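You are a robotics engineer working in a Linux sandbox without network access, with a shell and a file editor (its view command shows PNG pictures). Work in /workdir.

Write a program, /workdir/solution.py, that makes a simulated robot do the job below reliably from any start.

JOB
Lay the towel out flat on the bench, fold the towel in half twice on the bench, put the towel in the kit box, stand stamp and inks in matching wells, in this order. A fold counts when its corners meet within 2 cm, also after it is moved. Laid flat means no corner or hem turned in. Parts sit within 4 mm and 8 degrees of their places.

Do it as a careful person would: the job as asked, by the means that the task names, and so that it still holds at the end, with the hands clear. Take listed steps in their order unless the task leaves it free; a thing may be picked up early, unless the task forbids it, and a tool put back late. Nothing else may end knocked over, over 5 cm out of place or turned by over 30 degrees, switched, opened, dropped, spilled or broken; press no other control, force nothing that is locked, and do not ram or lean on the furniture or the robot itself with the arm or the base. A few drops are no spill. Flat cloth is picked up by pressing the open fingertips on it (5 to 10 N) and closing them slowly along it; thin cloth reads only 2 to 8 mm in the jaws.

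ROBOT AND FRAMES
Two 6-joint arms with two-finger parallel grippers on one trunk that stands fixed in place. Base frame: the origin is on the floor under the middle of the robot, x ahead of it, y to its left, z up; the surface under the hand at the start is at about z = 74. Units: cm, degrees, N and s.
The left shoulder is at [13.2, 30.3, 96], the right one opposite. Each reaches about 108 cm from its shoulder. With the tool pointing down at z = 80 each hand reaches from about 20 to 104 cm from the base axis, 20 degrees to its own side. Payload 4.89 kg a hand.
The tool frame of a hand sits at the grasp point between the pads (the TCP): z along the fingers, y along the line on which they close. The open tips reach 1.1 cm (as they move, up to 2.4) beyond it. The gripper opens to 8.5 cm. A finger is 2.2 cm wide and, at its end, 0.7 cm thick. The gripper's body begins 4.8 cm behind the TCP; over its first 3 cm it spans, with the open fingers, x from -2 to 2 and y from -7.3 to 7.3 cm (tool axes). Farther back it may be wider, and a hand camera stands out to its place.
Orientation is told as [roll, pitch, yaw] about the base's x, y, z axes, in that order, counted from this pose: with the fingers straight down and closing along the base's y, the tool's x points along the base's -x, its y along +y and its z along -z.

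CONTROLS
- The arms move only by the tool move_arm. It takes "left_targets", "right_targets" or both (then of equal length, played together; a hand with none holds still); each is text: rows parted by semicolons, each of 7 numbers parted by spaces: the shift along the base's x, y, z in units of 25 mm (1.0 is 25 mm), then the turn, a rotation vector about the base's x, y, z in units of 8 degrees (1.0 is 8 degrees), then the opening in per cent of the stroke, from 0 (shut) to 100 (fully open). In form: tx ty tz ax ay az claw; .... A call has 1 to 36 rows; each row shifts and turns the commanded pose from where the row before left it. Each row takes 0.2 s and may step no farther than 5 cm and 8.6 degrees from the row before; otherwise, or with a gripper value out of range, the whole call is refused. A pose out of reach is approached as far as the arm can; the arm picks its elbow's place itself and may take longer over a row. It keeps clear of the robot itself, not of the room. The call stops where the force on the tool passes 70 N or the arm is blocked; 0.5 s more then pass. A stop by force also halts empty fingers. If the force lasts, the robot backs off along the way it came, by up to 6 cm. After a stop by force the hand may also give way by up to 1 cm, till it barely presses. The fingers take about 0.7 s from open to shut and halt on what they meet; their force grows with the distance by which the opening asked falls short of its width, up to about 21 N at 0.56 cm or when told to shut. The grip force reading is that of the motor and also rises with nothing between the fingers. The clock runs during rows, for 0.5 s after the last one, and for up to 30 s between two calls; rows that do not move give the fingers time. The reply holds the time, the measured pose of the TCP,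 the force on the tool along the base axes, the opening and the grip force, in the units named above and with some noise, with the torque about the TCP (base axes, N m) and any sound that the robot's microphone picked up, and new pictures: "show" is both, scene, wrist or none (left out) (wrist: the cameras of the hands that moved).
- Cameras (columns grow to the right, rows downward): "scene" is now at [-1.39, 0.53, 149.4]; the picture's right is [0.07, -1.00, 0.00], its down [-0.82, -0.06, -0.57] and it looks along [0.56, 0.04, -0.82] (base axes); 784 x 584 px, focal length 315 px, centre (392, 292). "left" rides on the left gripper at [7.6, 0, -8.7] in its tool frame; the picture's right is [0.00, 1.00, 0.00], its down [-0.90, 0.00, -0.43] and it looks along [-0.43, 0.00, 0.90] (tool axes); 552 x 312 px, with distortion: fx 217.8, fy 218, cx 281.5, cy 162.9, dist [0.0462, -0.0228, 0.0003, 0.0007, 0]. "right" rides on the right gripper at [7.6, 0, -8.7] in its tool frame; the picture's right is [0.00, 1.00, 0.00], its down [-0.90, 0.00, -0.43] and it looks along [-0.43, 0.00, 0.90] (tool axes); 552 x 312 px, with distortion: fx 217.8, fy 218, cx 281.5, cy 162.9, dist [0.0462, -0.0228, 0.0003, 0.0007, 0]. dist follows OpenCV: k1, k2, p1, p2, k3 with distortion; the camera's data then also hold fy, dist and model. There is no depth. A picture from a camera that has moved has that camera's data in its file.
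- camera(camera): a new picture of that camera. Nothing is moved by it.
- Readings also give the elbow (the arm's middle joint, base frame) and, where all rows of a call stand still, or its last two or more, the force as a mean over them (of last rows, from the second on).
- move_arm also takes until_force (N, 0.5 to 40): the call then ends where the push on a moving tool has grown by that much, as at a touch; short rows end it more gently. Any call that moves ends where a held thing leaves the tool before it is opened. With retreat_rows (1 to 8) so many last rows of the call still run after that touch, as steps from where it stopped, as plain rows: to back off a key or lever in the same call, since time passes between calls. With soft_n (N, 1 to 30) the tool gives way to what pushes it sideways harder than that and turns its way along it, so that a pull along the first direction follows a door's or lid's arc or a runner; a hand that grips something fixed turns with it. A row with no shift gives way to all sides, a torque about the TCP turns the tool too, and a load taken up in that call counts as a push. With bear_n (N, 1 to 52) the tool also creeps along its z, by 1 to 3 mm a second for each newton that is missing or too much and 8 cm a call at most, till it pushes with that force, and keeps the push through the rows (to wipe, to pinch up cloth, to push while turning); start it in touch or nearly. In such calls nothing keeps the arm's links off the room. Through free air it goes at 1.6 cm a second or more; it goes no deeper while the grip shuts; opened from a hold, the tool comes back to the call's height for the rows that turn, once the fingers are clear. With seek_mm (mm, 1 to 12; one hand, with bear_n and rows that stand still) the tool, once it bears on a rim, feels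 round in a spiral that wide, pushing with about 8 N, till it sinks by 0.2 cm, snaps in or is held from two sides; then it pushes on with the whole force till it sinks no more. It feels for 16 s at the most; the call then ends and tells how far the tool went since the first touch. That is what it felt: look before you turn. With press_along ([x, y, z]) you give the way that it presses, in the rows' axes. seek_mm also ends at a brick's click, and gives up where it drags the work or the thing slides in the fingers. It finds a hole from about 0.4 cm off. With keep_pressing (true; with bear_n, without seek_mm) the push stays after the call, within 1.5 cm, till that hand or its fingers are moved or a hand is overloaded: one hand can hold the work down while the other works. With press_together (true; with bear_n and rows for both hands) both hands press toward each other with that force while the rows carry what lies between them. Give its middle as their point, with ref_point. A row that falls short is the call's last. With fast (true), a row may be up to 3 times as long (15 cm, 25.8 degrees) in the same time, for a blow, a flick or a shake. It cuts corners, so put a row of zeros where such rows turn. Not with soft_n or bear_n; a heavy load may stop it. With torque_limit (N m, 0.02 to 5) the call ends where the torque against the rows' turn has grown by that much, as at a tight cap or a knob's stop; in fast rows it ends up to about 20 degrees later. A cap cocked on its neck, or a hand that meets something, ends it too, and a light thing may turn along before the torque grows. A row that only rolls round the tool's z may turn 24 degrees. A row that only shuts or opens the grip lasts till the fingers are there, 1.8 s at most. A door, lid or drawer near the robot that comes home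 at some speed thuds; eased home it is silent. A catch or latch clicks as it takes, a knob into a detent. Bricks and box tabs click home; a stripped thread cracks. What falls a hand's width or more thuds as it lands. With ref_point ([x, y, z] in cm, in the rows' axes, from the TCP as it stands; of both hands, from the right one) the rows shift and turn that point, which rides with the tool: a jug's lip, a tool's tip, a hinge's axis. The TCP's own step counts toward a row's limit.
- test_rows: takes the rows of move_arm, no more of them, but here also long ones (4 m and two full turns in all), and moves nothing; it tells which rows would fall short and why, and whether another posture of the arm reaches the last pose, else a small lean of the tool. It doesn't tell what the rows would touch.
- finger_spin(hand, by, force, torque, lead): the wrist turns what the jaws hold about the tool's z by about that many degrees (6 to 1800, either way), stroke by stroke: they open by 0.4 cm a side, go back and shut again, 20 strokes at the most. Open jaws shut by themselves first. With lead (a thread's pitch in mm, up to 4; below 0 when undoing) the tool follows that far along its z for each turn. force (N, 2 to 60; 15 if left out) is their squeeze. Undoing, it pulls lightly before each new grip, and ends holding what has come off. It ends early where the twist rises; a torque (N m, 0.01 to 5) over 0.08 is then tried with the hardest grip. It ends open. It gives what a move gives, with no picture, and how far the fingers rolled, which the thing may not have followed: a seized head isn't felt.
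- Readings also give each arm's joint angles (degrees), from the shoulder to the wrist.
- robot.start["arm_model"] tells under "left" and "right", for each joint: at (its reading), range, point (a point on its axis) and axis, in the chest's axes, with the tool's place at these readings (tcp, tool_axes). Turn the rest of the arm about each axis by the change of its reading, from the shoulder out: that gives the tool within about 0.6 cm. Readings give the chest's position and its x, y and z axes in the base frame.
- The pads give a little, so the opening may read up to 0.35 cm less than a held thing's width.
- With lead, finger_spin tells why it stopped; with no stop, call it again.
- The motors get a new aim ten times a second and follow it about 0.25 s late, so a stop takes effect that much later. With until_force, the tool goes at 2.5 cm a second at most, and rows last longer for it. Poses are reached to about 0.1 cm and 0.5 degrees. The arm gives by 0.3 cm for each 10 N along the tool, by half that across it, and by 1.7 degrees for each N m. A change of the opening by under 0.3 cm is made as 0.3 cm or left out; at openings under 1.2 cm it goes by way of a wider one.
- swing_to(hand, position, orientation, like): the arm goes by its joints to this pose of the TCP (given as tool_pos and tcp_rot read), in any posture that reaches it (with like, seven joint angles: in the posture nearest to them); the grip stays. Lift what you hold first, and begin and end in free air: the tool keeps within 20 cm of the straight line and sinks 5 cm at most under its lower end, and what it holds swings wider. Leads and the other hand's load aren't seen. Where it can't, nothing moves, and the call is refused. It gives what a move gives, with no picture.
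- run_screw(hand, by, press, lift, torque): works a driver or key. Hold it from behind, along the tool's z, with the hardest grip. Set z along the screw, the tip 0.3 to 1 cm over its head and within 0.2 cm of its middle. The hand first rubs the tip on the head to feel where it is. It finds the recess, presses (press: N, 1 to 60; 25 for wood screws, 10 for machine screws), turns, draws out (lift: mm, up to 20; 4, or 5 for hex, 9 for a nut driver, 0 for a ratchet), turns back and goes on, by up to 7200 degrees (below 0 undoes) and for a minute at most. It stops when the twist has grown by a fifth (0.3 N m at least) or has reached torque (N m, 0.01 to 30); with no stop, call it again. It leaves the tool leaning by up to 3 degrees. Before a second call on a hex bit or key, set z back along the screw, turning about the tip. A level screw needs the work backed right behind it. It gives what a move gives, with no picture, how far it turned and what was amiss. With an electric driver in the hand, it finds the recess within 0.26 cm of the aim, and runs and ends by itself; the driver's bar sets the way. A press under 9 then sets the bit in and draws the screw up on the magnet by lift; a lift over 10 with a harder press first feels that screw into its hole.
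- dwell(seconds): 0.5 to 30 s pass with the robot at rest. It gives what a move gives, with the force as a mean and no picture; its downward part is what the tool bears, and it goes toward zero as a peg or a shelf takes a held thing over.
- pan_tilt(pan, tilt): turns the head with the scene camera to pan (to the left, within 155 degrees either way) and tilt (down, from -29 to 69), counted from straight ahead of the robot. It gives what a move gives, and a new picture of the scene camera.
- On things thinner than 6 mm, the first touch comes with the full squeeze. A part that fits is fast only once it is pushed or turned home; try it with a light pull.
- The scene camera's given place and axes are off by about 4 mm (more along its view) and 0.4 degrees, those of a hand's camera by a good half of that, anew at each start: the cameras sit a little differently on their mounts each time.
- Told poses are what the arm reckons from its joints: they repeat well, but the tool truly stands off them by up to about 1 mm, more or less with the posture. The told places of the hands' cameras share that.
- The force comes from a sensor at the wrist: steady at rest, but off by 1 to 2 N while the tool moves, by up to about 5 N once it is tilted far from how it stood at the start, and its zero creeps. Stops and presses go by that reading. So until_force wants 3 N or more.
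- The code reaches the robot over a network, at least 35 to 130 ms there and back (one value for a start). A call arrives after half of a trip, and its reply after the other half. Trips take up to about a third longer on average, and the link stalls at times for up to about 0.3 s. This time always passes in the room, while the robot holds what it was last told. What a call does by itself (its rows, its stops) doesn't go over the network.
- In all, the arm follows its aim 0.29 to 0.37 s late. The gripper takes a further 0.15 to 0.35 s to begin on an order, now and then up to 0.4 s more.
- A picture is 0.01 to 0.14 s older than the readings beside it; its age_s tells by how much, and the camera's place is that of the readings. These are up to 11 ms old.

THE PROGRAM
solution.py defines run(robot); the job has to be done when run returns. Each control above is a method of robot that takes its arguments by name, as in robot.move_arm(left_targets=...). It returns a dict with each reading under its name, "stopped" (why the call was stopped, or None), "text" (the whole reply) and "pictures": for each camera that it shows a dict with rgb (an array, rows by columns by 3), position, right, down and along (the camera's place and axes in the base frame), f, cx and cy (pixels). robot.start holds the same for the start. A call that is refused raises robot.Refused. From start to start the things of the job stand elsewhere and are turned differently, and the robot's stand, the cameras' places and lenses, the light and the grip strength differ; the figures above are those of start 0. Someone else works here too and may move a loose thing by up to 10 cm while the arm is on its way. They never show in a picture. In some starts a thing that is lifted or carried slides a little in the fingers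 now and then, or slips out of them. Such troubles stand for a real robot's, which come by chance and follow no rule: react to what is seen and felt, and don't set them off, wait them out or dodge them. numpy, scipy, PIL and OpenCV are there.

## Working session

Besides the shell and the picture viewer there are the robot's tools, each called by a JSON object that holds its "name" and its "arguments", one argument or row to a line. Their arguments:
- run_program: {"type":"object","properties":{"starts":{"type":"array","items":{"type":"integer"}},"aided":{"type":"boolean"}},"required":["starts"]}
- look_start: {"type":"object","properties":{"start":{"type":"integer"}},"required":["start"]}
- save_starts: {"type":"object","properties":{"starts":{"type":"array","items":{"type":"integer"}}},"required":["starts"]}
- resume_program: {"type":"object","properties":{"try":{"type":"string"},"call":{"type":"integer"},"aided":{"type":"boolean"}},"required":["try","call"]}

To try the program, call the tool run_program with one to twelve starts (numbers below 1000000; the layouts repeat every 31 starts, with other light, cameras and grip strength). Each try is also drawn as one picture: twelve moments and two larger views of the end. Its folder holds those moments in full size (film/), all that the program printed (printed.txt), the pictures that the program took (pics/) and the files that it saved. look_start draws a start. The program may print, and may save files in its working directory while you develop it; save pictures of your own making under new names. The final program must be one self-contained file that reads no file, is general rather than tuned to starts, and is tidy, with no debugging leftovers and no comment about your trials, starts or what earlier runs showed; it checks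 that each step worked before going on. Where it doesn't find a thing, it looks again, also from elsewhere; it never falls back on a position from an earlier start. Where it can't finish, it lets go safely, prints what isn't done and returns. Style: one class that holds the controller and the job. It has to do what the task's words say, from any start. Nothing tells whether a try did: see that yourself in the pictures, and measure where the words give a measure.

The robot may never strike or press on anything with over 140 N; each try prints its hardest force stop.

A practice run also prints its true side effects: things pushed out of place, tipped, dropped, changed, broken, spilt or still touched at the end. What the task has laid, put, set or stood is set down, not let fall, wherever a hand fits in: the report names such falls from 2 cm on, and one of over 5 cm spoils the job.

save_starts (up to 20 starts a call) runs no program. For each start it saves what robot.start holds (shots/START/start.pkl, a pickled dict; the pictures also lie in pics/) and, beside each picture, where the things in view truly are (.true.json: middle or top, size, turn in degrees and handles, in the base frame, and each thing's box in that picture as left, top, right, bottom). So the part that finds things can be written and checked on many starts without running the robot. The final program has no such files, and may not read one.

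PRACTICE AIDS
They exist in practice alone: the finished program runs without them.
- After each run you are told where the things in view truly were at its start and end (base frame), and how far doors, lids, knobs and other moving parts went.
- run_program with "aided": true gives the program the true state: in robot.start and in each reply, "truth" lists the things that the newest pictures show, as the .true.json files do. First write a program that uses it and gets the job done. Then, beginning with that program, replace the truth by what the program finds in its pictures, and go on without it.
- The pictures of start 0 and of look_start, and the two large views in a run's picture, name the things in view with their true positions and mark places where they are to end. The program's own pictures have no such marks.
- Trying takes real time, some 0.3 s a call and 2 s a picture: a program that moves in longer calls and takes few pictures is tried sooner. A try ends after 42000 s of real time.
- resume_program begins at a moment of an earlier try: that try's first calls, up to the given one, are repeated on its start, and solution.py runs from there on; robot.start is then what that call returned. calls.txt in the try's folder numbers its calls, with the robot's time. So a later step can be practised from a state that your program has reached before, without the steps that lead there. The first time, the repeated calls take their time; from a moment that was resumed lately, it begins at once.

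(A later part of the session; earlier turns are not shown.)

View /workdir/tmp/a.png

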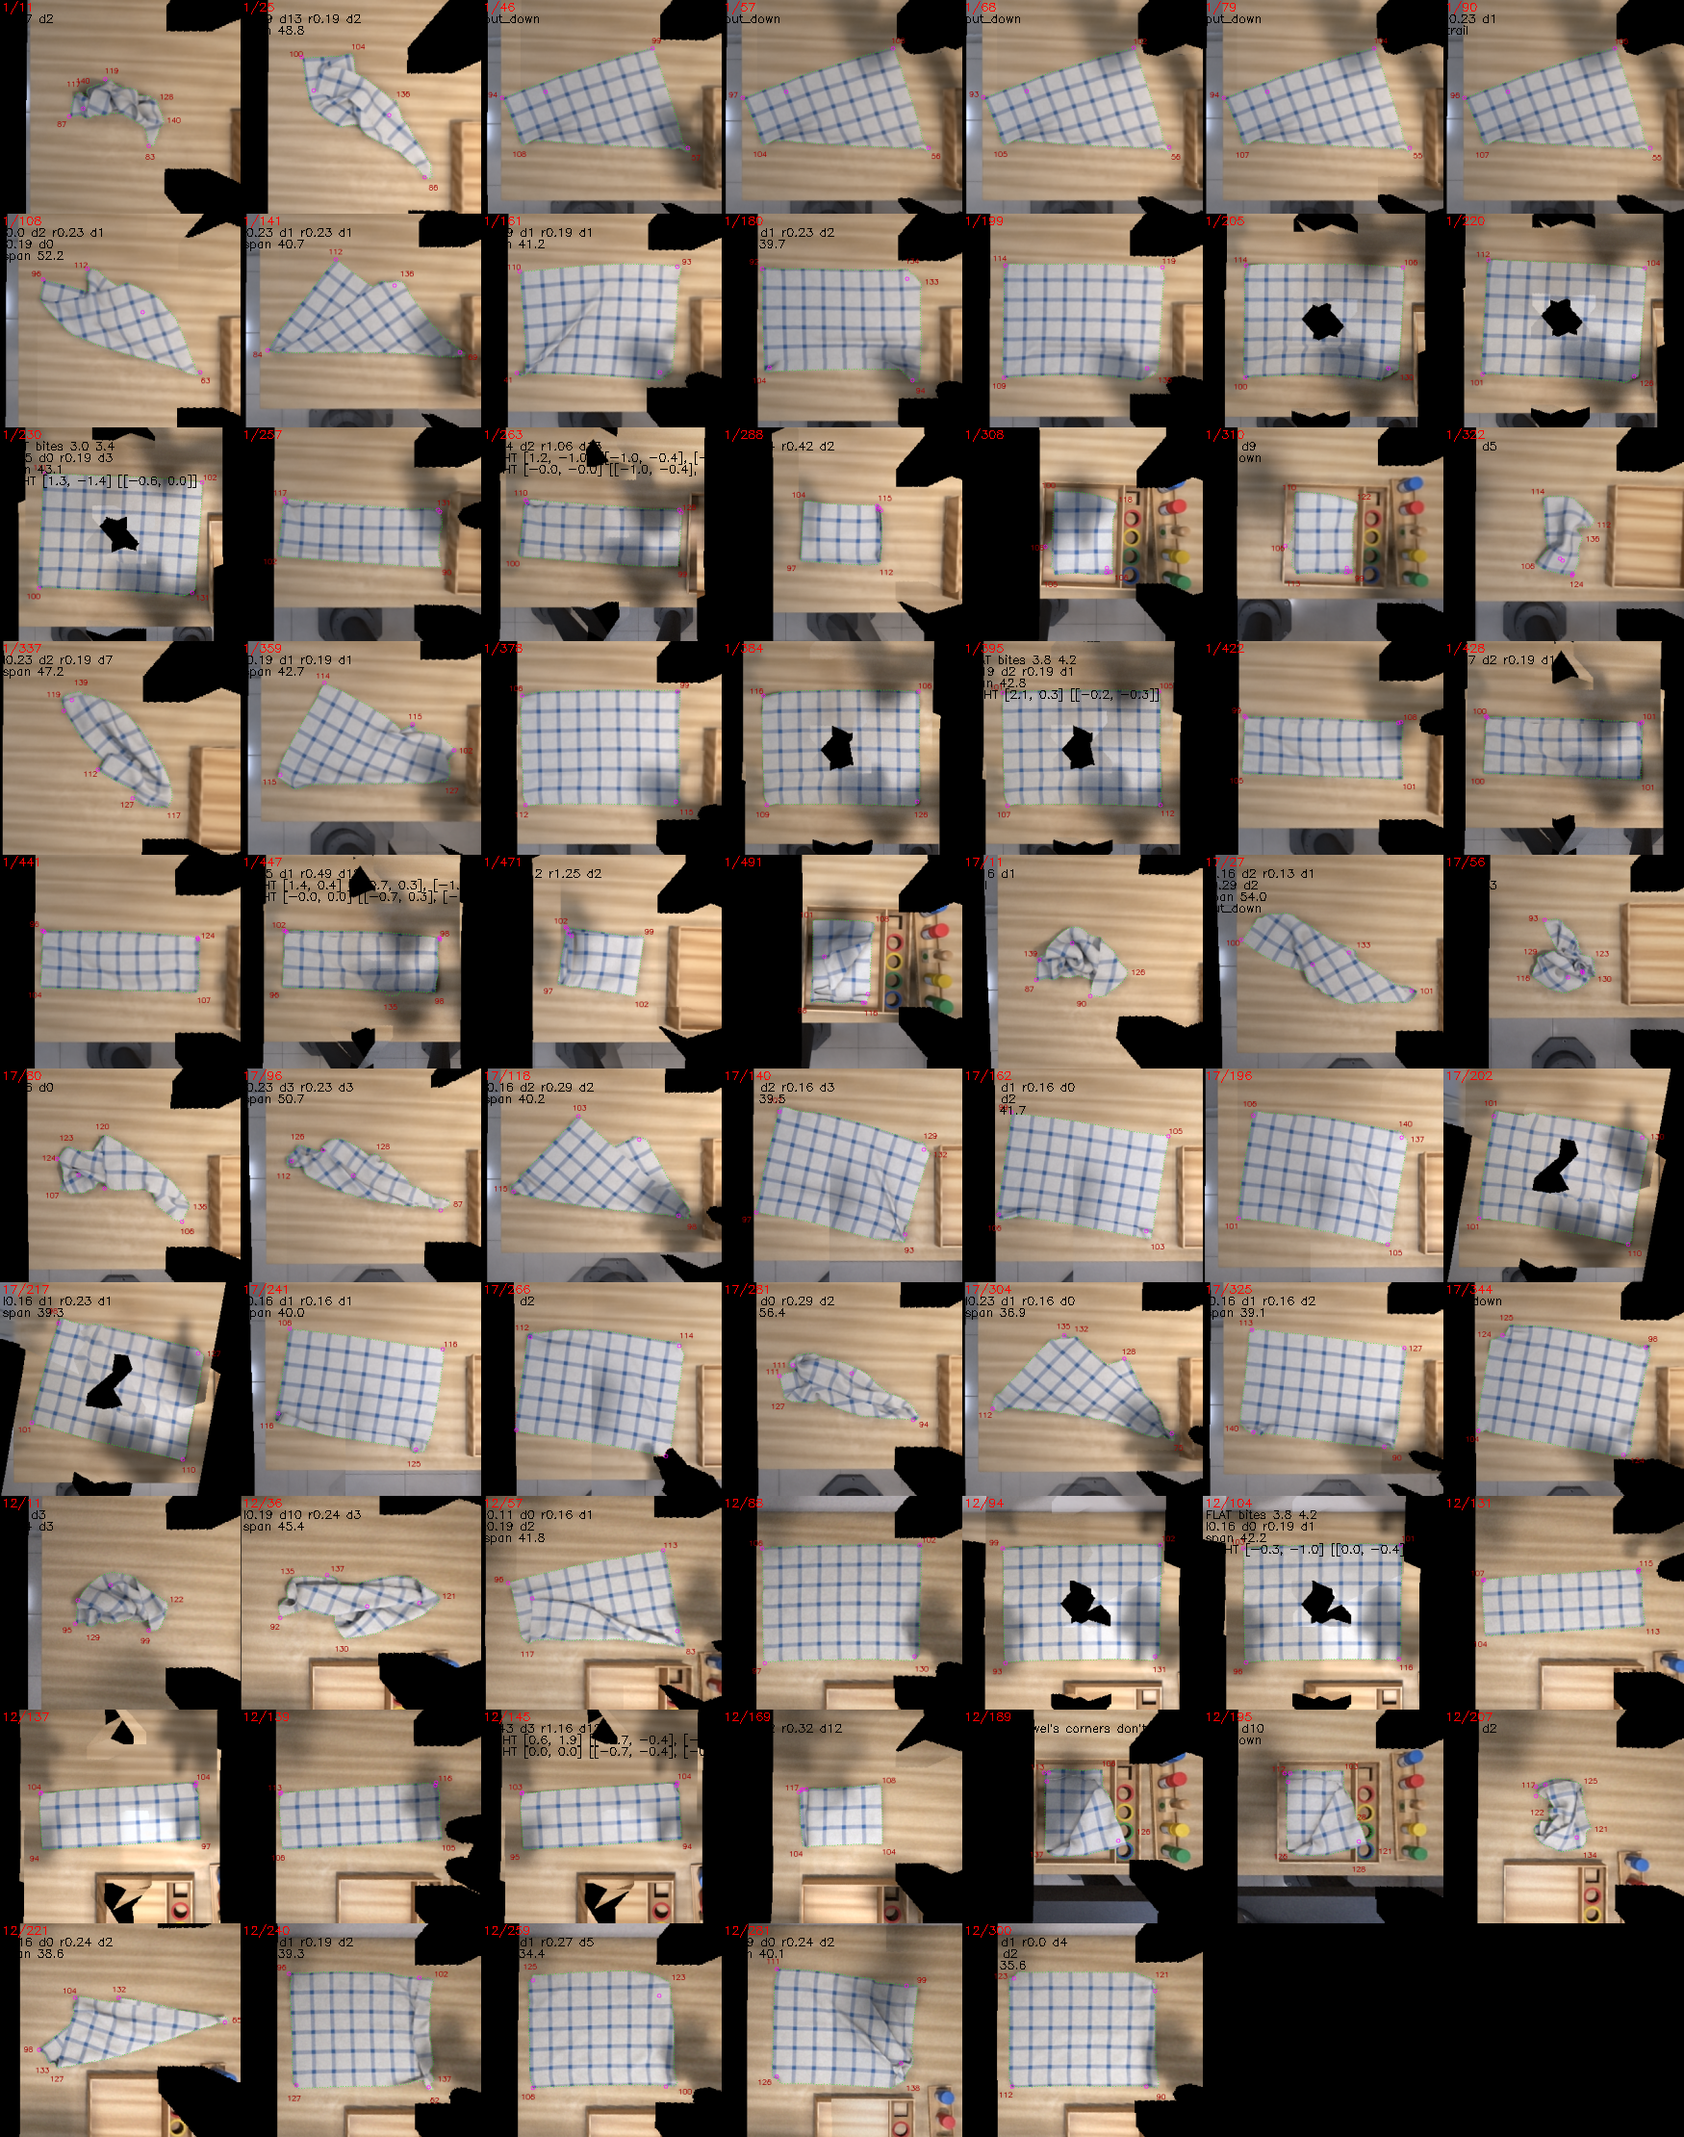

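```bash
cd /workdir; sed -n 1,25p dev/t5.py | cut -c1-160; cat dev/harness.py | cut -c1-220; cat dev/gaps.py | cut -c1-260
```

```text
import pickle,sys,numpy as np
np.set_printoptions(precision=1,suppress=True,linewidth=200)
def recs(run):
    o=[]
    with open(run+'/states.pkl','rb') as f:
        while True:
            try:o.append(pickle.load(f))
            except EOFError:return o
if __name__=='__main__':
  for run in sys.argv[1:]:
    R=recs(run); seen=[int(l.split()[2]) for l in open(run+'/log.txt') if l.startswith('>> SEEN')]
    print(run)
    for r in R:
        if r[0] in seen:
            t=r[3]['towel']; K=np.array(t['own_corners'])
            if t['lies_open']>0.88:
                s=np.cross(K[1,:2]-K[0,:2],K[3,:2]-K[0,:2])>0
                print(r[0],t['lies_open'],'up' if s else 'dn','near','01' if K[:2,0].mean()<K[2:,0].mean() else '23',K[:,2]-74.1,np.linalg.norm(np.roll(K,-1,0)[

import builtins, pickle, time, sys, traceback
np.set_printoptions(precision=1, suppress=True, linewidth=200)
def log(*a):
    with open('log.txt','a') as f: builtins.print(*a,file=f)
def r1(v): return np.round(np.asarray(v,float),1).tolist()
class Dev(KitJob):
    def __init__(self, robot):
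        super().__init__(robot); self.n=0; self.truth={}; self.t0=time.time(); self.note(robot.start,'start')
    def note(self,r,control):
        for t in r.get('truth') or []: self.truth[t['name']+('_top' if 'top' in t else '')]=t
        with open('states.pkl','ab') as f: pickle.dump((self.n,control,{k:v for k,v in self.state.items() if k not in('pictures','truth')},dict(self.truth),dict(self.mount_error)),f)
    limit=1000
    def call(self, control, **kw):
        if self.state['time']-self.robot.start['time']>self.limit: raise TimeoutError('late')
        names=[f.name for f in traceback.extract_stack()[:-1] if f.name not in('call','send','move','go','run','<module>','<dictcomp>','<listcomp>','picture','wrapper') and hasattr(self,f.name)]
        try: r=super().call(control,**kw)
        except self.robot.Refused as e:
            log('REFUSED',control,'/'.join(names),str(e)[:200]); raise
        self.n+=1; self.note(r,control); s=self.state
        hands=[h for h in HANDS if h+'_targets' in kw]
        log(f"{self.n} t{s['time']:.0f} r{time.time()-self.t0:.0f}",'/'.join(names[-3:]),kw.get('camera',''),*[f"{h[0]}{r1(self.pose(h))} F{r1(s[h+'_force'])} w{s[h+'_grip_width']}".replace(', ',',') for h in hands],(r.g
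        if 'seek_mm' in kw: log('   ',[l for l in r['text'].split('\n') if 'touch' in l or 'felt' in l or 'drag' in l])
        if getattr(self,'watch',None) and hands: t=self.truth[self.watch]; log('      ',t['centre'],t['yaw'],t['tilt'],self.truth['kit box']['centre'],self.truth['kit box']['yaw'],np.round(self.pose('right'),2).tolist(),
        return r
    def tw(self,tag=''):
        t=self.truth.get('towel')
        if t: log('   TOWEL',tag,str(t['own_corners']).replace(', ',','),t['lies_open'],t['top_z'])
    def keep(self,name,obj):
        pickle.dump(obj,open(name+'.pkl','wb'))
def guarded(f):
    def run(robot):
        j=Dev(robot)
        try: f(j)
        except Exception: log(traceback.format_exc()); print('EXC',traceback.format_exc().split(chr(10))[-2][-90:])
    return run
def traced(name):
    f=getattr(KitJob,name)
    def wrapper(self,*a,**k):
        self.keep('ctx%03d'%self.n,{x:v for x,v in vars(self).items() if x in('bench','box','parts','site','towel_near','mount_error','done','laid','wood_seen')}) if name in('find_towel',) else None
        n0=self.n
        try: r=f(self,*a,**k)
        except RuntimeError as e: log('>>',name,'FAILED at',self.n,str(e)[:90]); raise
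        if name in('find_towel','scan'):
            b=self.box_round(r); t=self.truth.get('towel',{})
            if b and t and r.area>1400:
                K=np.array(t['own_corners']); W=self.unit(np.roll(b.corners,-1,0)-b.corners); o=[]
                for i,c in enumerate(b.corners):
                    k=K[np.linalg.norm(K[:,:2]-c,axis=1).argmin()]; o.append(r1([(k[:2]-c)@W[i],-(k[:2]-c)@W[i-1],k[2]-74.1,b.missing[i]]))
                log('>> CORN',name,self.n,str(o).replace(' ',''))
            log('>> SEEN',self.n,'area',round(r.area/16.27),'true',t.get('lies_open'),*([b.sides,b.missing,round(b.stray,1)] if b else []),'Z',*([np.array(t['own_corners'])[:,2]-74.1,np.linalg.norm(np.diff(np.array(t['ow
            self.draw(r,f'v{self.n:03d}')
        elif name=='pinch':
            K=np.array(self.truth['towel']['own_corners']) if 'towel' in self.truth else np.zeros((1,3)); out=[]
            for h,g in a[0].items():
                d=K-self.pose(h)[:3]; i=np.linalg.norm(d,axis=1).argmin()
                out+=[h[0],'w',self.width(h),'c%d'%i,np.array([d[i,:2]@g.out,d[i,:2]@self.leftward(g.out),d[i,2]]),'lean',round(np.hypot(*g.pose[4:6])),'sl',round(getattr(g,'slant',0)),'sw',round(self.wrap(self.heading(g
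            log('>> pinch',self.n,*out)
        elif name in('release','put_down'): self.tw()
        if name=='iron_at': log('>> SCOOP',n0,self.n,*[f"{h[0]} {r1(f.flaw.point)} {round(self.heading(f.out))} {f.flaw.size:.1f}".replace(', ',',') for h,f in a[0].items()],'passes',None)
        if name=='spread': log('>> spread',self.n,'side',a[0]['left'].tip.hem.side,'way',a[0]['left'].tip.hem.way)
        if name=='tauten': log('>> span',round(r,1))
        if name in('trail','put_down','slide'): log('>>',name,'done',self.n)
        return r
    setattr(Dev,name,wrapper)
for name in('find_towel','pinch','release','spread','draw_out','trail','put_down','slide','iron_at','scan','tauten'): traced(name)
def _sil(self,pictures,*a):
    self.last=pictures; return KitJob.silhouette(self,pictures,*a)
def _draw(self,shape,name):
    g=self.grid_around(shape.centre,36,0.2,74.25); W=0; I=0
    for p in self.last:
        rgb,v=self.sample(p,g.points); ray=g.points-p.position; w=(v*(ray[...,2]**2/(ray**2).sum(2))**16)[...,None]; W=W+w; I=I+w*rgb
    im=np.clip(I/(W+1e-30),0,255).astype(np.uint8)[::-1,::-1,::-1].copy()
    px=lambda p:tuple(int(round(v)) for v in (len(im)-1-(np.asarray(p)[:2]-g.origin)/g.cell)[::-1])
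    for p,c in zip(shape.outline[::4],shape.cut[::4]): cv2.circle(im,px(p),0,(0,0,255) if c else (0,255,0))
    for t in self.tips_of(shape):
        if t.angle<140: cv2.putText(im,str(round(t.angle)),px(t.point+3*t.out+[-1,2]),0,.35,(0,0,160))
    for i,c in enumerate(self.truth.get('towel',{}).get('own_corners',[])): cv2.circle(im,px(c),3,(255,0,255))
    cv2.putText(im,name,(3,12),0,.45,(0,0,0)); cv2.imwrite(name+'.png',im)
Dev.silhouette=_sil; Dev.draw=_draw
def resumed(f):
    """for resume_program: finds the earlier try by its start state and restores the job's memory"""
    def run(robot):
        import zlib,base64
        saved=pickle.loads(zlib.decompress(base64.b64decode(SAVED)))
        key=min(saved,key=lambda k:abs(saved[k][0]['time']-robot.start['time'])*0.05+np.linalg.norm(np.subtract(saved[k][0]['left_tool_pos'],robot.start['left_tool_pos']))+np.linalg.norm(np.subtract(saved[k][0]['right_to
        st,ctx=saved[key]
        robot.start.setdefault('arm_model',st['arm_model'])
        for k,v in st.items(): robot.start.setdefault(k,v)
        j=Dev(robot); vars(j).update(ctx); j.key=key; log('>> resumed',key)
        j.bench.grid=j.grid(ROOM,0.5,BENCH_Z); j.bench.inside=np.minimum(np.float32(j.bench.inside),j.bench.grid.points[...,0]-20); j.bench.clear=np.float32(j.bench.clear)
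        for h in HANDS:
            if j.width(h)<1: j.opening[h]=0.0
        try: f(j)
        except Exception: log(traceback.format_exc()); print('EXC',traceback.format_exc().split(chr(10))[-2][-90:])
    return run
def gaps(j,tag):
    if 'towel' not in j.truth: return
    K=np.array(j.truth['towel']['own_corners']); d=lambda a,b:round(float(np.linalg.norm(K[a]-K[b])),1)
    A=np.array([[*j.site.ahead,0],[*j.site.left,0],[0,0,1]]); low=K[:,2].argmin()
    log('>> GAP',tag,j.n,'03/12',d(0,3),d(1,2),*(['01/23',d(0,1),d(2,3),'02/13',d(0,2),d(1,3),str(r1((K-[*K[low,:2],74.1])@A.T)).replace(' ','')] if d(0,1)<25 else [r1(A@(K[0]-K[3])),r1(A@(K[1]-K[2]))]),'top',round(j.tru
def after(name,tag,look=False):
    f=getattr(Dev,name)
    def wrapper(self,*a,**k):
        hands=a[0] if isinstance(a[0] if a else 0,dict) else HANDS
        if self.phase and name.startswith('release'):
            for h in hands: self.call('camera',camera=h)
            gaps(self,self.phase+'.hold'); log('>> w',*[(h[0],self.width(h),0) for h in hands])
        r=f(self,*a,**k)
        if self.phase:
            if look:
                for h in hands: self.call('camera',camera=h)
            gaps(self,self.phase+'.'+tag)
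            if name=='find_towel':
                b=self.box_round(r); b and log('>> BOX',self.n,b.sides,b.missing,round(b.stray,1))
            if name=='pinch': log('>> w',*[(h[0],self.width(h),float(g.bite),round(np.hypot(*g.pose[4:6]))) for h,g in a[0].items()])
            if name=='sight' and 'towel' in self.truth:
                K=np.array(self.truth['towel']['own_corners'])[:,:2]-r; log('>> SIGHT',self.n,r1(r-a[0].point),[r1([k@a[0].aside,k@a[0].ahead]) for k in K if np.linalg.norm(k)<5])
        return r
    setattr(Dev,name,wrapper)
Dev.phase=''
after('release','rel',False); after('release_end','rel',False); after('find_towel','see'); after('pinch','pin',True)
after('iron_at','br',True); after('sight','top')
```

```bash
cd /workdir; cat > tmp/sw.py <<'E'
import sys,glob,re; sys.path.insert(0,'dev'); from off import *
for run in sorted(glob.glob('runs/'+sys.argv[1]+'*'),key=lambda r:int(r.split('start')[1])):
    R={r[0]:r for r in recs(run)}; L=open(run+'/log.txt').read().split('\n'); out=[]
    site=pickle.load(open(sorted(glob.glob(run+'/ctx*'))[0],'rb'))['site']
    for l in L:
        if 'spread/play' in l:
            n=int(l.split()[0])
            s=[int(x.split()[2]) for x in L if x.startswith('>> SEEN') and int(x.split()[2])>n]
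            if not s: continue
            t=R[s[0]][3]['towel']
            if t['lies_open']<.75: continue
            K=(np.array(t['own_corners'])[:,:2]-site.centre)@np.array([site.ahead,site.left]).T
            F=K[np.argsort(K[:,0])[2:]]; F=F[np.argsort(-F[:,1])]
            out.append('%.1fs %.0f/%.0f %.2f'%(R[n][2]['time']-R[n-1][2]['time'],F[0,0],F[1,0],t['lies_open']))
    print(run[9:],site.centre,' | '.join(out))
E
python tmp/sw.py 045; python tmp/sw.py 044; grep -n "^25[0-2] \|^24[89] " runs/045_start3/log.txt | cut -c1-220
```

```text
start0 [82.  1.] 2.5s 17/6 0.91 | 2.5s 18/18 0.97 | 2.5s 16/6 0.85 | 2.5s 15/15 0.94 | 2.5s 17/17 0.98
start1 [68. 19.] 1.8s 14/15 0.91 | 1.8s 18/14 0.88 | 1.8s 17/17 0.97 | 2.5s 16/18 0.97
start3 [66. 29.] 1.9s 11/18 0.91 | 2.6s 10/19 0.84 | 2.6s 8/17 0.85
start4 [69. 34.] 
start7 [66. 24.] 
start9 [74. 20.] 2.5s 18/17 1.00 | 2.5s 17/17 0.95
start12 [76. 25.] 2.4s 18/19 0.99 | 1.7s 18/17 0.85 | 2.3s 16/11 0.88 | 2.4s 16/10 0.83 | 1.8s 16/12 0.89 | 1.7s 15/17 0.91 | 2.4s 17/17 0.99
start16 [88.  4.] 2.4s 17/15 0.96 | 2.5s 18/20 0.97 | 2.4s 16/18 0.96
start17 [86. 29.] 2.4s 15/11 0.90 | 2.5s 15/16 0.90 | 2.4s 15/17 0.96 | 2.4s 12/14 0.87 | 2.4s 13/18 0.94 | 1.6s 13/15 0.89 | 2.4s 14/18 0.96
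start22 [90.  0.] 1.8s 14/16 0.98 | 1.8s 15/13 0.93 | 1.7s 18/18 0.97
start26 [77. 25.] 1.7s 10/18 0.91 | 2.7s 16/13 0.95 | 1.9s 14/15 0.94 | 2.7s 12/17 0.90
start29 [71. -6.] 1.8s 18/16 0.98 | 1.8s 19/17 0.99 | 1.9s 10/5 0.77 | 1.7s 17/16 0.96
start0 [82.  1.] 1.8s 18/19 0.97 | 2.5s 18/20 0.96 | 2.5s 19/16 0.98
start1 [68. 19.] 2.6s 13/18 0.98 | 2.5s 15/17 0.97 | 1.9s 17/17 0.98 | 1.8s 18/17 0.99
start3 [66. 29.] 1.8s 14/18 0.92 | 2.6s 12/18 0.89 | 1.8s 12/17 0.88 | 2.5s 21/18 0.98
start4 [69. 34.] 1.9s 16/8 0.75 | 2.0s 17/8 0.85 | 2.6s 13/11 0.80 | 2.6s 9/15 0.86 | 2.1s 14/14 0.91 | 2.7s 9/16 0.91 | 2.6s 13/16 0.83
start7 [66. 24.] 2.5s 17/18 0.86 | 2.6s 16/18 0.98 | 1.6s 17/22 1.00
start9 [74. 20.] 2.5s 18/17 0.99 | 1.6s 17/18 0.99 | 2.5s 18/17 0.99 | 1.8s 20/14 0.79 | 2.5s 17/16 0.99 | 1.8s 18/18 0.99
start12 [76. 25.] 2.4s 18/8 0.86 | 2.4s 17/13 0.87 | 2.4s 18/17 0.97 | 2.4s 22/18 1.00
start16 [88.  4.] 1.8s 15/12 0.92 | 1.7s 17/18 0.99 | 1.8s 15/8 0.77 | 1.7s 18/17 0.98
start17 [86. 29.] 1.8s 16/16 0.97 | 2.4s 13/18 0.87 | 2.4s 10/20 0.91
start22 [90.  0.] 1.7s 17/15 0.97 | 1.8s 10/16 0.89 | 1.8s 18/17 0.96
start26 [77. 25.] 2.0s 15/10 0.79 | 2.7s 5/17 0.77 | 1.7s 11/18 0.76 | 1.9s 10/17 0.81
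start29 [71. -6.] 1.8s 13/18 0.97 | 1.8s 14/17 0.95 | 1.6s 15/18 0.99 | 1.9s 16/16 0.97
305:248 t639 r2092 lay_flat/spread/carry  l[66.1,47.2,112.4,-89.5,-0.1,-0.0] F[0.2,-0.2,-1.3] w0.17 r[66.0,7.9,112.4,89.8,0.0,0.0] F[0.1,0.7,-0.5] w0.28 
306:249 t641 r2102 lay_flat/spread/tauten  l[66.0,50.2,112.4,-89.5,-0.1,-0.1] F[0.5,-2.5,-1.0] w0.17 r[66.0,8.1,112.4,89.8,0.0,0.1] F[-0.1,2.4,-0.2] w0.17 stopped in row 10 (left hand): the force on the tool changed by a
308:250 t645 r2116 lay_flat/spread/carry  l[89.7,49.0,110.5,-90.1,5.4,0.6] F[0.7,-0.5,-1.2] w0.17 r[89.7,8.9,110.5,89.9,27.2,16.5] F[0.0,0.2,0.0] w0.17 
309:251 t647 r2125 lay_flat/spread/play  l[71.9,49.3,93.6,-90.1,5.3,0.6] F[0.6,-0.3,-1.6] w0.17 r[71.8,8.7,93.5,89.9,27.2,16.5] F[0.2,0.4,0.2] w0.17 
310:252 t656 r2157 lay_flat/spread/carry  l[55.9,49.4,79.4,177.3,17.3,-21.3] F[1.2,-1.5,-1.8] w0.17 r[56.0,8.7,79.4,131.8,15.1,16.4] F[0.1,-0.2,-0.3] w0.17 
```

```bash
cd /workdir; for d in 016 029 031 035 038 040; do echo "== $d"; grep -h -A1 "def " tmp/src_$d/60_fold.py | grep -v '^--' | paste - - | sed 's/  */ /g' | cut -c1-170 | grep -i -v inspect; done
```

```text
== 016
 def fold_lengthwise(self, shape):	 """Bring the far corners over onto the near ones."""
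== 029
 def fold_lengthwise(self, shape):	 """Bring the far corners over onto the near ones."""
 def fold_paths(self, grips, goals, height):	 """Arcs that take the pinched corners over onto their goals."""
 def plan_crosswise(self, shape, bite):	 """Grips on one end of the folded strip and their goals at the other; None if out of reach."""
== 031
 def mirrored(self, shape, point, order):	 """Where a point of the towel comes to lie when its corners swap places in this order."""
 def fold_lengthwise(self, shape):	 """Bring the far hem over onto the near one, taut so that it can't roll under."""
 def edge_grip(self, hand, point, out, bite, thickness):	 """A grip on an edge of the folded towel; or None."""
 def take_edge(self, grip, least):	 """Pinch an edge. If the jaws hold less than this, smooth it out again and give False."""
 def crosswise_plans(self, shape, bite):	 """The ways for one hand to take either end of the strip over to the other end."""
 def fold_crosswise(self, tolerance):	 """Fold the strip end over end. Gives the heading of the new crease from the middle."""
 def box_towel(self, heading, tolerance):	 """Slide the towel behind the box, then draw it by its crease over the wall into the bay.
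 def placing(self, shape, heading):	 """Middle (x, y) and heading of the folded towel, which heads roughly this way."""
 def ready_placing(self, heading):	 """Where the towel has to lie, crease toward the box, for a hand to draw it in."""
 def plan_entry(self, placing, bite):	 """A grip on the crease, and the pose in which it is laid in the bay; or None."""
 def route(self, start, goal):	 """Placings that lead the folded towel to a goal, round whatever stands in between."""
 def cost(route):	 ahead = self.toward(route[:, 2]).T
 def plan_shove(self, route):	 """The hand, and its poses, that follow most of a route without shifting on the towel."""
 def shove(self, route):	 """Press two spread fingertips on the towel and slide it. Gives its new heading."""
 def draw_in(self, plan, tolerance):	 """Draw the pinched towel over the wall, lay it in the bay, and see that it lies there."""
== 035
 def fold_lengthwise(self, shape):	 """Bring the far hem over onto the near one, taut so that it can't roll under."""
 def edge_grip(self, hand, point, out, bite, thickness):	 """A grip on an edge of the folded towel; or None."""
 def take_edge(self, grip, least):	 """Pinch an edge. If the jaws hold less than this, smooth it out again and give False."""
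 def crosswise_plans(self, shape, bite):	 """The ways for one hand to take either end of the strip over to the other end."""
 def fold_crosswise(self, tolerance):	 """Fold the strip end over end. Gives the heading of the new crease from the middle."""
 def box_towel(self, heading, tolerance):	 """Slide the towel behind the box, then draw it by its crease over the wall into the bay.
 def placing(self, shape, heading):	 """Middle (x, y) and heading of the folded towel, which heads roughly this way."""
 def ready_placing(self, heading):	 """Where the towel has to lie, crease toward the box, for a hand to draw it in."""
 def plan_entry(self, placing, bite):	 """A grip on the crease, and the pose in which it is laid in the bay; or None."""
 def route(self, start, goal):	 """Placings that lead the folded towel to a goal, round whatever stands in between."""
 def cost(route):	 ahead = self.toward(route[:, 2]).T
 def plan_shove(self, route):	 """The hand, and its poses, that follow most of a route without shifting on the towel."""
 def shove(self, route):	 """Press two spread fingertips on the towel and slide it. Gives its new heading."""
 def draw_in(self, plan, tolerance):	 """Draw the pinched towel over the wall, lay it in the bay, and see that it lies there."""
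== 038
 def fold_lengthwise(self, shape):	 """Bring the far hem over onto the near one, taut so that it can't roll under."""
 def edge_grip(self, hand, point, out, bite, thickness):	 """A grip on an edge of the folded towel; or None."""
 def take_edge(self, grip, least):	 """Pinch an edge. If the jaws hold less than this, smooth it out again and give False."""
 def crosswise_plans(self, shape, bite):	 """The ways for one hand to take either end of the strip over to the other end."""
 def fold_crosswise(self, tolerance):	 """Fold the strip end over end. Gives the heading of the new crease from the middle."""
 def box_towel(self, heading, tolerance):	 """Slide the towel behind the box, then draw it by its crease over the wall into the bay.
 def placing(self, shape, heading):	 """Middle (x, y) and heading of the folded towel, which heads roughly this way."""
 def ready_placing(self, heading):	 """Where the towel has to lie, crease toward the box, for a hand to draw it in."""
 def plan_entry(self, placing, bite):	 """A grip on the crease, and the pose in which it is laid in the bay; or None."""
 def route(self, start, goal):	 """Placings that lead the folded towel to a goal, round whatever stands in between."""
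 def cost(route):	 ahead = self.toward(route[:, 2]).T
 def plan_shove(self, route):	 """The hand, and its poses, that follow most of a route without shifting on the towel."""
 def shove(self, route):	 """Press two spread fingertips on the towel and slide it. Gives its new heading."""
 def draw_in(self, plan, tolerance):	 """Draw the pinched towel over the wall, lay it in the bay, and see that it lies there."""
== 040
 def fold_lengthwise(self, shape):	 """Bring one long hem over onto the other, taut. Gives the side on which both then lie."""
 def paths(profile):	 left, right = (goals[hand].point - insets[hand] * goals[hand].ahead for hand in HANDS)
 def edge_grip(self, hand, point, out, bite, thickness):	 """A grip on an edge of the folded towel; or None."""
 def take_edge(self, grip, least):	 """Pinch an edge. If the jaws hold less than this, smooth it out again and give False."""
 def crosswise_plans(self, shape, hems, bite):	 """The ways for one hand to take either end of the strip over to the other end."""
 def fold_crosswise(self, hems, tolerance):	 """Fold the strip end over end. Gives the heading of the new crease from the middle."""
 def box_towel(self, heading, tolerance):	 """Take the folded towel by its crease, which lies roughly this way, and lay it in the bay."""
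 def plan_entry(self, crease, out, bite):	 """A grip on the crease, and the pose in which it is laid in the bay; or None."""
 def draw_in(self, plan, tolerance):	 """Lay the towel's free end behind the box and draw it over the wall, so that it stays flat."""
```

```bash
cd /workdir; sed -n '/def stance/,$p' tmp/src_044/60_fold.py; grep -n "def " tmp/src_044/60_fold.py; sed -n '/def edge_grip/,/def fold_crosswise/p' tmp/src_044/60_fold.py | head -5; sed -n '/def find_box/,/def choose_site/p' src/30_survey.py
```

```text
4:    def inspect(self, long, short, tolerance):
11:    def fold_lengthwise(self, shape):
24:        def follow(profile):
52:    def edge_grip(self, hand, point, out, bite, thickness):
61:    def take_edge(self, grip, least):
71:    def crosswise_plans(self, shape, hems, bite):
93:    def fold_crosswise(self, hems, tolerance):
111:    def box_towel(self, heading, tolerance):
124:    def plan_entry(self, crease, out, bite):
138:    def way_round(self, grip, start, last):
143:        def cost(via):
153:    def draw_in(self, plan, tolerance):
    def edge_grip(self, hand, point, out, bite, thickness):
        """A grip on an edge of the folded towel; or None."""
        pose = self.stance(hand, point - (bite - 0.8) / 2 * out, out, bite + 0.8,
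                           self.roll_over(thickness, bite + 0.8))
        if pose is None:
    def find_box(self):
        near = self.box.wells["yellow"]
        for picture in self.views_over(near):
            box = self.box_in(picture, near)
            if box:
                self.box = box
                return
        raise RuntimeError("the kit box was not found")

    def depth_in_box(self, points):
        axes = np.column_stack([self.box.along, self.box.across])
        return BOX_HALF - np.abs((points[..., :2] - self.box.centre) @ axes).max(axis=-1)

    def depth_in_bay(self, points):
        axes = np.column_stack([self.box.along, self.box.across])
        return (BAY_HALVES - np.abs((points[..., :2] - self.box.bay) @ axes)).min(axis=-1)

    def mark_obstacles(self):
        """Add to the map how far each cell is from the box, the tray and other things."""
        points = self.bench.grid.points[..., :2]
        taken = self.bench.clutter | (self.depth_in_box(points) > 0)
        pots = np.array(list(self.parts.values()))
        axes = np.linalg.svd(pots - pots.mean(axis=0))[2].T
        taken |= ((points @ axes > (pots @ axes).min(axis=0) - [2.8, 3.5])
                  & (points @ axes < (pots @ axes).max(axis=0) + [2.8, 3.5])).all(axis=2)
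        self.bench.clear = self.bench.grid.cell * (ndimage.distance_transform_edt(~taken)
                                                   - ndimage.distance_transform_edt(taken))

    def clearance(self, points):
        return self.read(self.bench.grid, self.bench.clear, points)

    def on_bench(self, points):
        return self.read(self.bench.grid, self.bench.inside, points)

    def elbow_room(self, points):
        """How far a point on the bench is from other things, or from slipping off its edge."""
        return np.minimum(self.clearance(points), self.on_bench(points) + 1.2)

    def footing(self, points):
        """The least room round these points, if they are all on the bench or all in the bay."""
        return max(self.elbow_room(points).min(), self.depth_in_bay(points).min())

    def choose_site(self):
```

```bash
cd /workdir; cat > tmp/bh.py <<'E'
import sys,glob,re; sys.path.insert(0,'dev'); from off import *
from scipy.spatial.distance import pdist
for pre in sys.argv[1:]:
  out=[]
  for run in sorted(glob.glob('runs/'+pre+'*'),key=lambda r:int(r.split('start')[1].split('_')[0])):
    try: R={r[0]:r for r in recs(run)}; L=open(run+'/log.txt').read().split('\n')
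    except FileNotFoundError: continue
    KK=lambda n:np.array(R[n][3]['towel']['own_corners'])
    g=lambda n:'%.1f/%.1f'%(pdist(KK(n)[:,:2]).max(),pdist(KK(n)).max())
    seq=[]
    for l in L:
        m=re.match(r'>> GAP (bx|f2)\.(\w+) (\d+)',l)
        if m and (m[1]=='bx' or m[2]=='rel'):
            s=g(int(m[3])); 
            if m[1]=='f2': seq.append('| F '+s)
            elif m[2] in('pin','rel') : seq.append(m[2][0]+' '+s)
        elif l.startswith('>> ERR') and seq: seq.append('E:'+' '.join(l.split()[-3:]))
    if any(s[0] in 'pr' for s in seq): print(run[5:8],run.split('start')[1],' '.join(seq))
E
python tmp/bh.py 030 031 032 033 034 035 036 037 038 039 040 041 042 | cut -c1-210
```

```text
031 1 | F 2.2/2.4 p 2.9/3.0 r 4.8/4.9
031 2 | F 5.8/5.8 p 5.9/6.0 r 5.5/6.0
031 8 | F 2.4/2.8 p 2.9/3.0 p 2.8/2.9 p 3.4/3.5 r 4.2/4.2 E:of the box
034 7 | F 2.5/2.7 p 2.7/2.7 r 2.4/2.5
034 9 | F 5.5/5.8 p 5.0/5.0 r 4.2/4.3 | F 5.3/6.4 p 5.6/5.7 r 5.6/5.7
034 16 | F 2.3/2.4 p 2.4/2.4 r 3.1/3.2 | F 1.9/1.9 p 1.8/1.9 r 1.6/1.7 E:of the box
034 29 | F 1.6/2.2 p 1.5/1.5 r 1.9/2.3 E:of the box
038 1 | F 3.7/3.8 p 3.5/3.5 r 4.9/5.1 E:of the box
038 22 | F 4.7/5.0 p 2.7/2.8 r 2.7/2.9 E:of the box | F 1.2/1.3 p 1.4/1.6 r 1.4/1.5 E:of the box
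038 29 | F 6.9/7.0 p 6.9/6.9 r 6.9/7.0 E:of the box
040 1 | F 4.6/4.6 p 4.5/4.5 r 3.2/3.2
040 3 | F 1.5/1.8 p 1.6/1.6 r 6.2/6.9
040 12 | F 4.4/4.6 p 3.9/4.1 r 3.6/3.6 E:of the box
040 16 | F 10.6/10.6 p 9.9/9.9 r 8.6/8.6
040 26 | F 1.4/1.7 p 1.3/1.4 r 1.6/1.9 E:of the box
```

```bash
cd /workdir; sed -n '/def edge_grip/,$p' tmp/src_044/60_fold.py; echo ======; sed -n '/def box_towel/,$p' tmp/src_038/60_fold.py
```

```text
    def edge_grip(self, hand, point, out, bite, thickness):
        """A grip on an edge of the folded towel; or None."""
        pose = self.stance(hand, point - (bite - 0.8) / 2 * out, out, bite + 0.8,
                           self.roll_over(thickness, bite + 0.8))
        if pose is None:
            return None
        return SimpleNamespace(hand=hand, pose=pose, out=out, bite=bite, thickness=thickness,
                               anchor=point - bite * out)

    def take_edge(self, grip, least):
        """Pinch an edge.  If the jaws hold less than this, smooth it out again and give False."""
        self.pinch({grip.hand: grip}, grip.thickness)
        if self.width(grip.hand) > least:
            return True
        self.lift([grip.hand], -3.5, step=0.4, ease=1, until_force=3.5)
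        self.stroke({grip.hand: grip.out}, 7.0, 4, (0, 8, 5))
        self.lift([grip.hand], 9)
        return False

    def crosswise_plans(self, shape, hems, bite):
        """The ways for one hand to take either end of the strip over to the other end."""
        corners = self.corners_of(shape)
        ends = {end: (corners[NEAR][end].point + corners[FAR][end].point) / 2 for end in HANDS}
        for hand, end in product(HANDS, HANDS):
            moving, stack = corners[hems][end], corners[hems][OTHER[end]]
            out = self.unit(ends[end] - ends[OTHER[end]])
            grip = self.edge_grip(hand, moving.point - self.wing * moving.ahead, out, bite, 2 * LAYER)
            if grip is None:
                continue
            middle = stack.point - (self.wing - 0.2) * stack.ahead
            goal = middle + bite * out
            last = self.laying_pose(hand, goal, BENCH_Z + 1.8, grip.pose[3], -out)
            path = [self.at((grip.anchor + goal) / 2, BENCH_Z + PAD_LONG - bite + 1.4, last[3]),
                    self.at(goal + 3.1 * out, BENCH_Z + 6.5, last[3], last[4:6] / 2), last]
            if self.gap(last, goal) < 0.1 and all(self.workable(hand, pose, 1.6)
                                                  for pose in (grip.pose, last)):
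                cost = np.hypot(*grip.pose[4:6]) + np.linalg.norm(last[4:6] - 35 * out)
                edges = [SimpleNamespace(point=ends[OTHER[end]] - 2 * stack.ahead, out=-out),
                         SimpleNamespace(point=stack.point - stack.ahead, out=-out)]
                yield SimpleNamespace(grip=grip, path=path, edges=edges, cost=cost)

    def fold_crosswise(self, hems, tolerance):
        """Fold the strip end over end.  Gives the heading of the new crease from the middle."""
        for bite in (4.8, 5.4, 4.4):
            shape = self.inspect(TOWEL_LONG, PAD_SHORT, tolerance)
            plan = min(self.crosswise_plans(shape, hems, bite), key=lambda plan: plan.cost, default=None)
            if plan and self.take_edge(plan.grip, 0.235):
                hand, out = plan.grip.hand, plan.grip.out
                self.make_way(hand, plan.path)
                self.carry({hand: plan.path[:1]}, step=2.0, ease=3)
                self.carry({hand: plan.path[1:]}, step=1.5, ease=3)
                self.release({hand: -out}, draw=5.5)
                self.towel_near = shape.centre - PAD_LONG / 2 * out
                self.lay_out(plan.edges, 4)
                return self.heading(out)
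        raise RuntimeError("the end of the folded towel could not be pinched")

    # ------------------------------------------------------------------ into the box

    def box_towel(self, heading, tolerance):
        """Take the folded towel by its crease, which lies roughly this way, and lay it in the bay."""
        for bite in CREASE_BITES:
            self.find_box()
            self.mark_obstacles()
            corners = self.box_round(self.inspect(PAD_LONG, PAD_SHORT, tolerance)).corners
            middle = corners.mean(axis=0)
            crease = max((corners + np.roll(corners, 1, axis=0)) / 2, key=self.toward(heading).dot)
            plan = self.plan_entry(crease, self.unit(crease - middle), bite)
            if plan and self.take_edge(plan.grip, DOUBLED):
                return self.draw_in(plan, tolerance)
        raise RuntimeError("the folded towel could not be picked up")

    def plan_entry(self, crease, out, bite):
        """A grip on the crease, and the poses behind the box and in its bay; or None."""
        inward = -self.box.along * np.sign(self.box.along @ self.box.bay)
        goal = self.box.bay + (PAD_LONG / 2 - bite) * inward
        turn, plans = self.wrap(self.heading(inward) - self.heading(out)), []
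        grips = [self.edge_grip(hand, crease, out, bite, 4 * LAYER) for hand in HANDS]
        for grip, slope in product(filter(None, grips), (25, 15, 5, -5)):
            last = self.at(goal, TRAY_Z + 1.5, grip.pose[3] + turn, -slope * inward)
            behind = self.at(self.box.bay - (BOX_HALF + 6) * inward, BENCH_Z + 1.3, last[3])
            if self.workable(grip.hand, last, 1.6):
                cost = np.hypot(*grip.pose[4:6]) + np.hypot(*self.leaned(grip.hand, behind)[4:6]) - slope / 2
                plans.append(SimpleNamespace(grip=grip, behind=behind, last=last, inward=inward, cost=cost))
        return min(plans, key=lambda plan: plan.cost, default=None)

    def way_round(self, grip, start, last):
        """A pose by way of which the held towel slides clear of other things."""
        spread = RIM * [PAD_LONG - grip.bite, PAD_SHORT] - [(PAD_LONG - grip.bite) / 2, 0]
        rim = (spread @ [1, 1j]) * (grip.out @ [1, 1j])

        def cost(via):
            poses = np.vstack([np.linspace(start, via, 9)[1:], np.linspace(via, last, 9)[1:]])
            swept = (poses[:, :2] @ [[1], [1j]]) + rim * np.exp(1j * np.radians(poses[:, 3:4] - start[3]))
            room = self.elbow_room(np.dstack([swept.real, swept.imag])).min(axis=1)
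            return (self.gap(start, via) + self.gap(via, last) + (np.maximum(4.5 - room, 0) ** 2).sum()
                    + max(self.gap(via, self.arms[grip.hand].base) - 92, 0))

        return min((self.at(start[:2] + by, last[2], yaw) for by in product(range(-12, 37, 4), range(-36, 13, 4))
                    for yaw in np.linspace(start[3], last[3], 4)), key=cost)

    def draw_in(self, plan, tolerance):
        """Slide the towel behind the box and draw it over the wall; hanging would shift its layers."""
        hand, inward = plan.grip.hand, plan.inward
        slid = [self.way_round(plan.grip, self.pose(hand), plan.behind), plan.behind]
        drawn = [self.shifted(plan.behind, 3 * inward, BENCH_Z + 6.5),
                 self.at(plan.last[:2] - 3 * inward, BENCH_Z + 5, plan.last[3]), plan.last]
        self.make_way(hand, slid + drawn)
        self.carry({hand: slid}, step=1.5, ease=3)
        self.carry({hand: drawn}, step=1.5, ease=3)
        self.release({hand: inward}, draw=2.0)
        self.lay_out([SimpleNamespace(point=self.box.bay + (PAD_LONG / 2 - 0.5) * inward, out=inward)], 4)
        self.towel_near = self.box.bay
        self.find_box()
        shape = self.inspect(PAD_LONG, PAD_SHORT, tolerance + 1.5)
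        if self.depth_in_bay(shape.outline).min() < -1.0:
            raise RuntimeError("the towel hangs over the wall of the box")

======
    def box_towel(self, heading, tolerance):
        """Slide the towel behind the box, then draw it by its crease over the wall into the bay.

        It never hangs free, so its layers stay as they are.
        """
        bites = CREASE_BITES
        for _ in range(8):
            self.find_box()
            placing = self.placing(self.inspect(PAD_LONG, PAD_SHORT, tolerance), heading)
            ready, heading = self.ready_placing(placing[2]), placing[2]
            plan = self.plan_entry(placing, bites[0])
            if plan is None or self.gap(placing, ready) > 2.5 or abs(heading - ready[2]) > 7:
                heading = self.shove(self.route(placing, ready))
            elif self.take_edge(plan.grip, 0.14):
                return self.draw_in(plan, tolerance)
            else:
                bites = np.roll(bites, -1)
        raise RuntimeError("the towel could not be brought to the box")

    def placing(self, shape, heading):
        """Middle (x, y) and heading of the folded towel, which heads roughly this way."""
        corners = self.box_round(shape).corners
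        sides = np.roll(corners, -1, axis=0) - corners
        turns = [self.wrap(self.heading(way) - heading) for way in sides - np.roll(sides, 2, axis=0)]
        return np.append(corners.mean(axis=0), heading + min(turns, key=abs))

    def ready_placing(self, heading):
        """Where the towel has to lie, crease toward the box, for a hand to draw it in."""
        away = self.box.along * np.sign(self.box.along @ self.box.bay)
        heading += self.wrap(self.heading(-away) - heading)
        for gap, aside in product((7.5, 8.5, 6.5, 5.0, 3.5), (0, -2, 2, -4, 4)):
            middle = self.box.bay + (BOX_HALF + gap + PAD_LONG / 2) * away + aside * self.box.across
            if all(self.plan_entry(np.append(middle + error * away, heading), 2.0)
                   for error in (0.5, -0.5)):
                return np.append(middle, heading)
        raise RuntimeError("no hand reaches behind the box")

    def plan_entry(self, placing, bite):
        """A grip on the crease, and the pose in which it is laid in the bay; or None."""
        out = self.toward(placing[2])
        inward = self.box.along * np.sign(self.box.along @ out)
        goal = self.box.bay + (PAD_LONG / 2 - bite - 2.2) * inward
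        grips = [self.edge_grip(hand, placing[:2] + PAD_LONG / 2 * out, out, bite, 4 * LAYER)
                 for hand in HANDS]
        plans = []
        for grip, slope in product(filter(None, grips), (25, 15, 5, -5)):
            yaw = grip.pose[3] + self.wrap(self.heading(inward) - placing[2])
            last = self.at(goal, TRAY_Z + 1.5, yaw, -slope * inward)
            if self.workable(grip.hand, last, 1.6):
                plans.append(SimpleNamespace(grip=grip, last=last, inward=inward,
                                             cost=3 * np.hypot(*grip.pose[4:6]) - slope))
        return min(plans, key=lambda plan: plan.cost, default=None)

    def route(self, start, goal):
        """Placings that lead the folded towel to a goal, round whatever stands in between."""
        def cost(route):
            ahead = self.toward(route[:, 2]).T
            rim = route[:, None, :2] + RIM * [PAD_LONG, PAD_SHORT] @ np.stack(
                [ahead, self.leftward(ahead.T).T], axis=1)
            margin = np.minimum(self.clearance(rim), self.on_bench(rim)).min(axis=1)
            span = np.min([np.linalg.norm(route[:, :2] + 7 * ahead - arm.base[:2], axis=1)
                           for arm in self.arms.values()], axis=0)
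            return (5 * np.maximum(3 - margin, 0).sum() + max(span.max(), 90)
                    + 0.2 * np.linalg.norm(np.diff(rim, axis=0), axis=2).mean(axis=1).sum())

        vias = [(start + goal) / 2 + [x, y, share * (goal[2] - start[2])] for x, y, share
                in product(range(-6, 31, 3), range(-24, 25, 6), (0, -0.5, -0.25, 0.25, 0.5))]
        return min((np.vstack([np.linspace(start, via, 7), np.linspace(via, goal, 7)[1:]])
                    for via in vias), key=cost)

    def plan_shove(self, route):
        """The hand, and its poses, that follow most of a route without shifting on the towel."""
        best = SimpleNamespace(merit=-np.inf)
        for lean, forward, turn, hand in product((0, 15, -15, 27, -27, 38, -38), (0, 4, 7.5),
                                                 range(0, 360, 30), HANDS):
            strain = abs(lean) / 14 + forward / 10
            if (len(route) - strain > best.merit
                    and forward + 4.4 * abs(np.sin(np.radians(turn))) < 10):
                poses = (self.at(placing[:2] + forward * self.toward(placing[2]), BENCH_Z + 1.5,
                                 placing[2] + turn, lean * self.toward(placing[2] + turn))
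                         for placing in route)
                poses = list(takewhile(lambda pose: self.workable(hand, pose, 8.0), poses))
                twists = [self.posture(hand, pose).twist for pose in poses]
                if (len(poses) > 1 and len(poses) - strain > best.merit
                        and abs(np.diff(twists)).max() < 90):
                    best = SimpleNamespace(merit=len(poses) - strain, hand=hand, poses=poses)
        if best.merit == -np.inf:
            raise RuntimeError("no hand can slide the towel")
        return best.hand, best.poses

    def shove(self, route):
        """Press two spread fingertips on the towel and slide it.  Gives its new heading."""
        hand, poses = self.plan_shove(route)
        self.make_way(hand, poses)
        self.touch_down({hand: poses[0]}, {hand: 8.0})
        z = self.pose(hand)[2]
        self.move({hand: [self.shifted(pose, z=z) for pose in poses[1:]]}, step=1.5, bear_n=5)
        self.lift([hand], 9)
        reached = min(range(len(poses)), key=lambda i: np.linalg.norm(
            np.append(poses[i][:2] - self.pose(hand)[:2], self.wrap(poses[i][3] - self.pose(hand)[3]) / 5)))
        self.towel_near = route[reached, :2]
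        return route[reached, 2]

    def draw_in(self, plan, tolerance):
        """Draw the pinched towel over the wall, lay it in the bay, and see that it lies there."""
        hand, start = plan.grip.hand, self.pose(plan.grip.hand)
        path = [self.at(start[:2] + plan.inward, BENCH_Z + 7, start[3], -25 * plan.inward),
                self.shifted(plan.last, -3 * plan.inward, BENCH_Z + 6), plan.last]
        self.make_way(hand, path)
        self.carry({hand: path}, step=1.2, ease=3)
        self.release({hand: plan.inward}, draw=1.4)
        self.towel_near = self.box.bay
        self.find_box()
        shape = self.inspect(PAD_LONG, PAD_SHORT, tolerance + 1.5)
        if self.depth_in_bay(shape.outline).min() < -1.0:
            raise RuntimeError("the towel hangs over the wall of the box")
```

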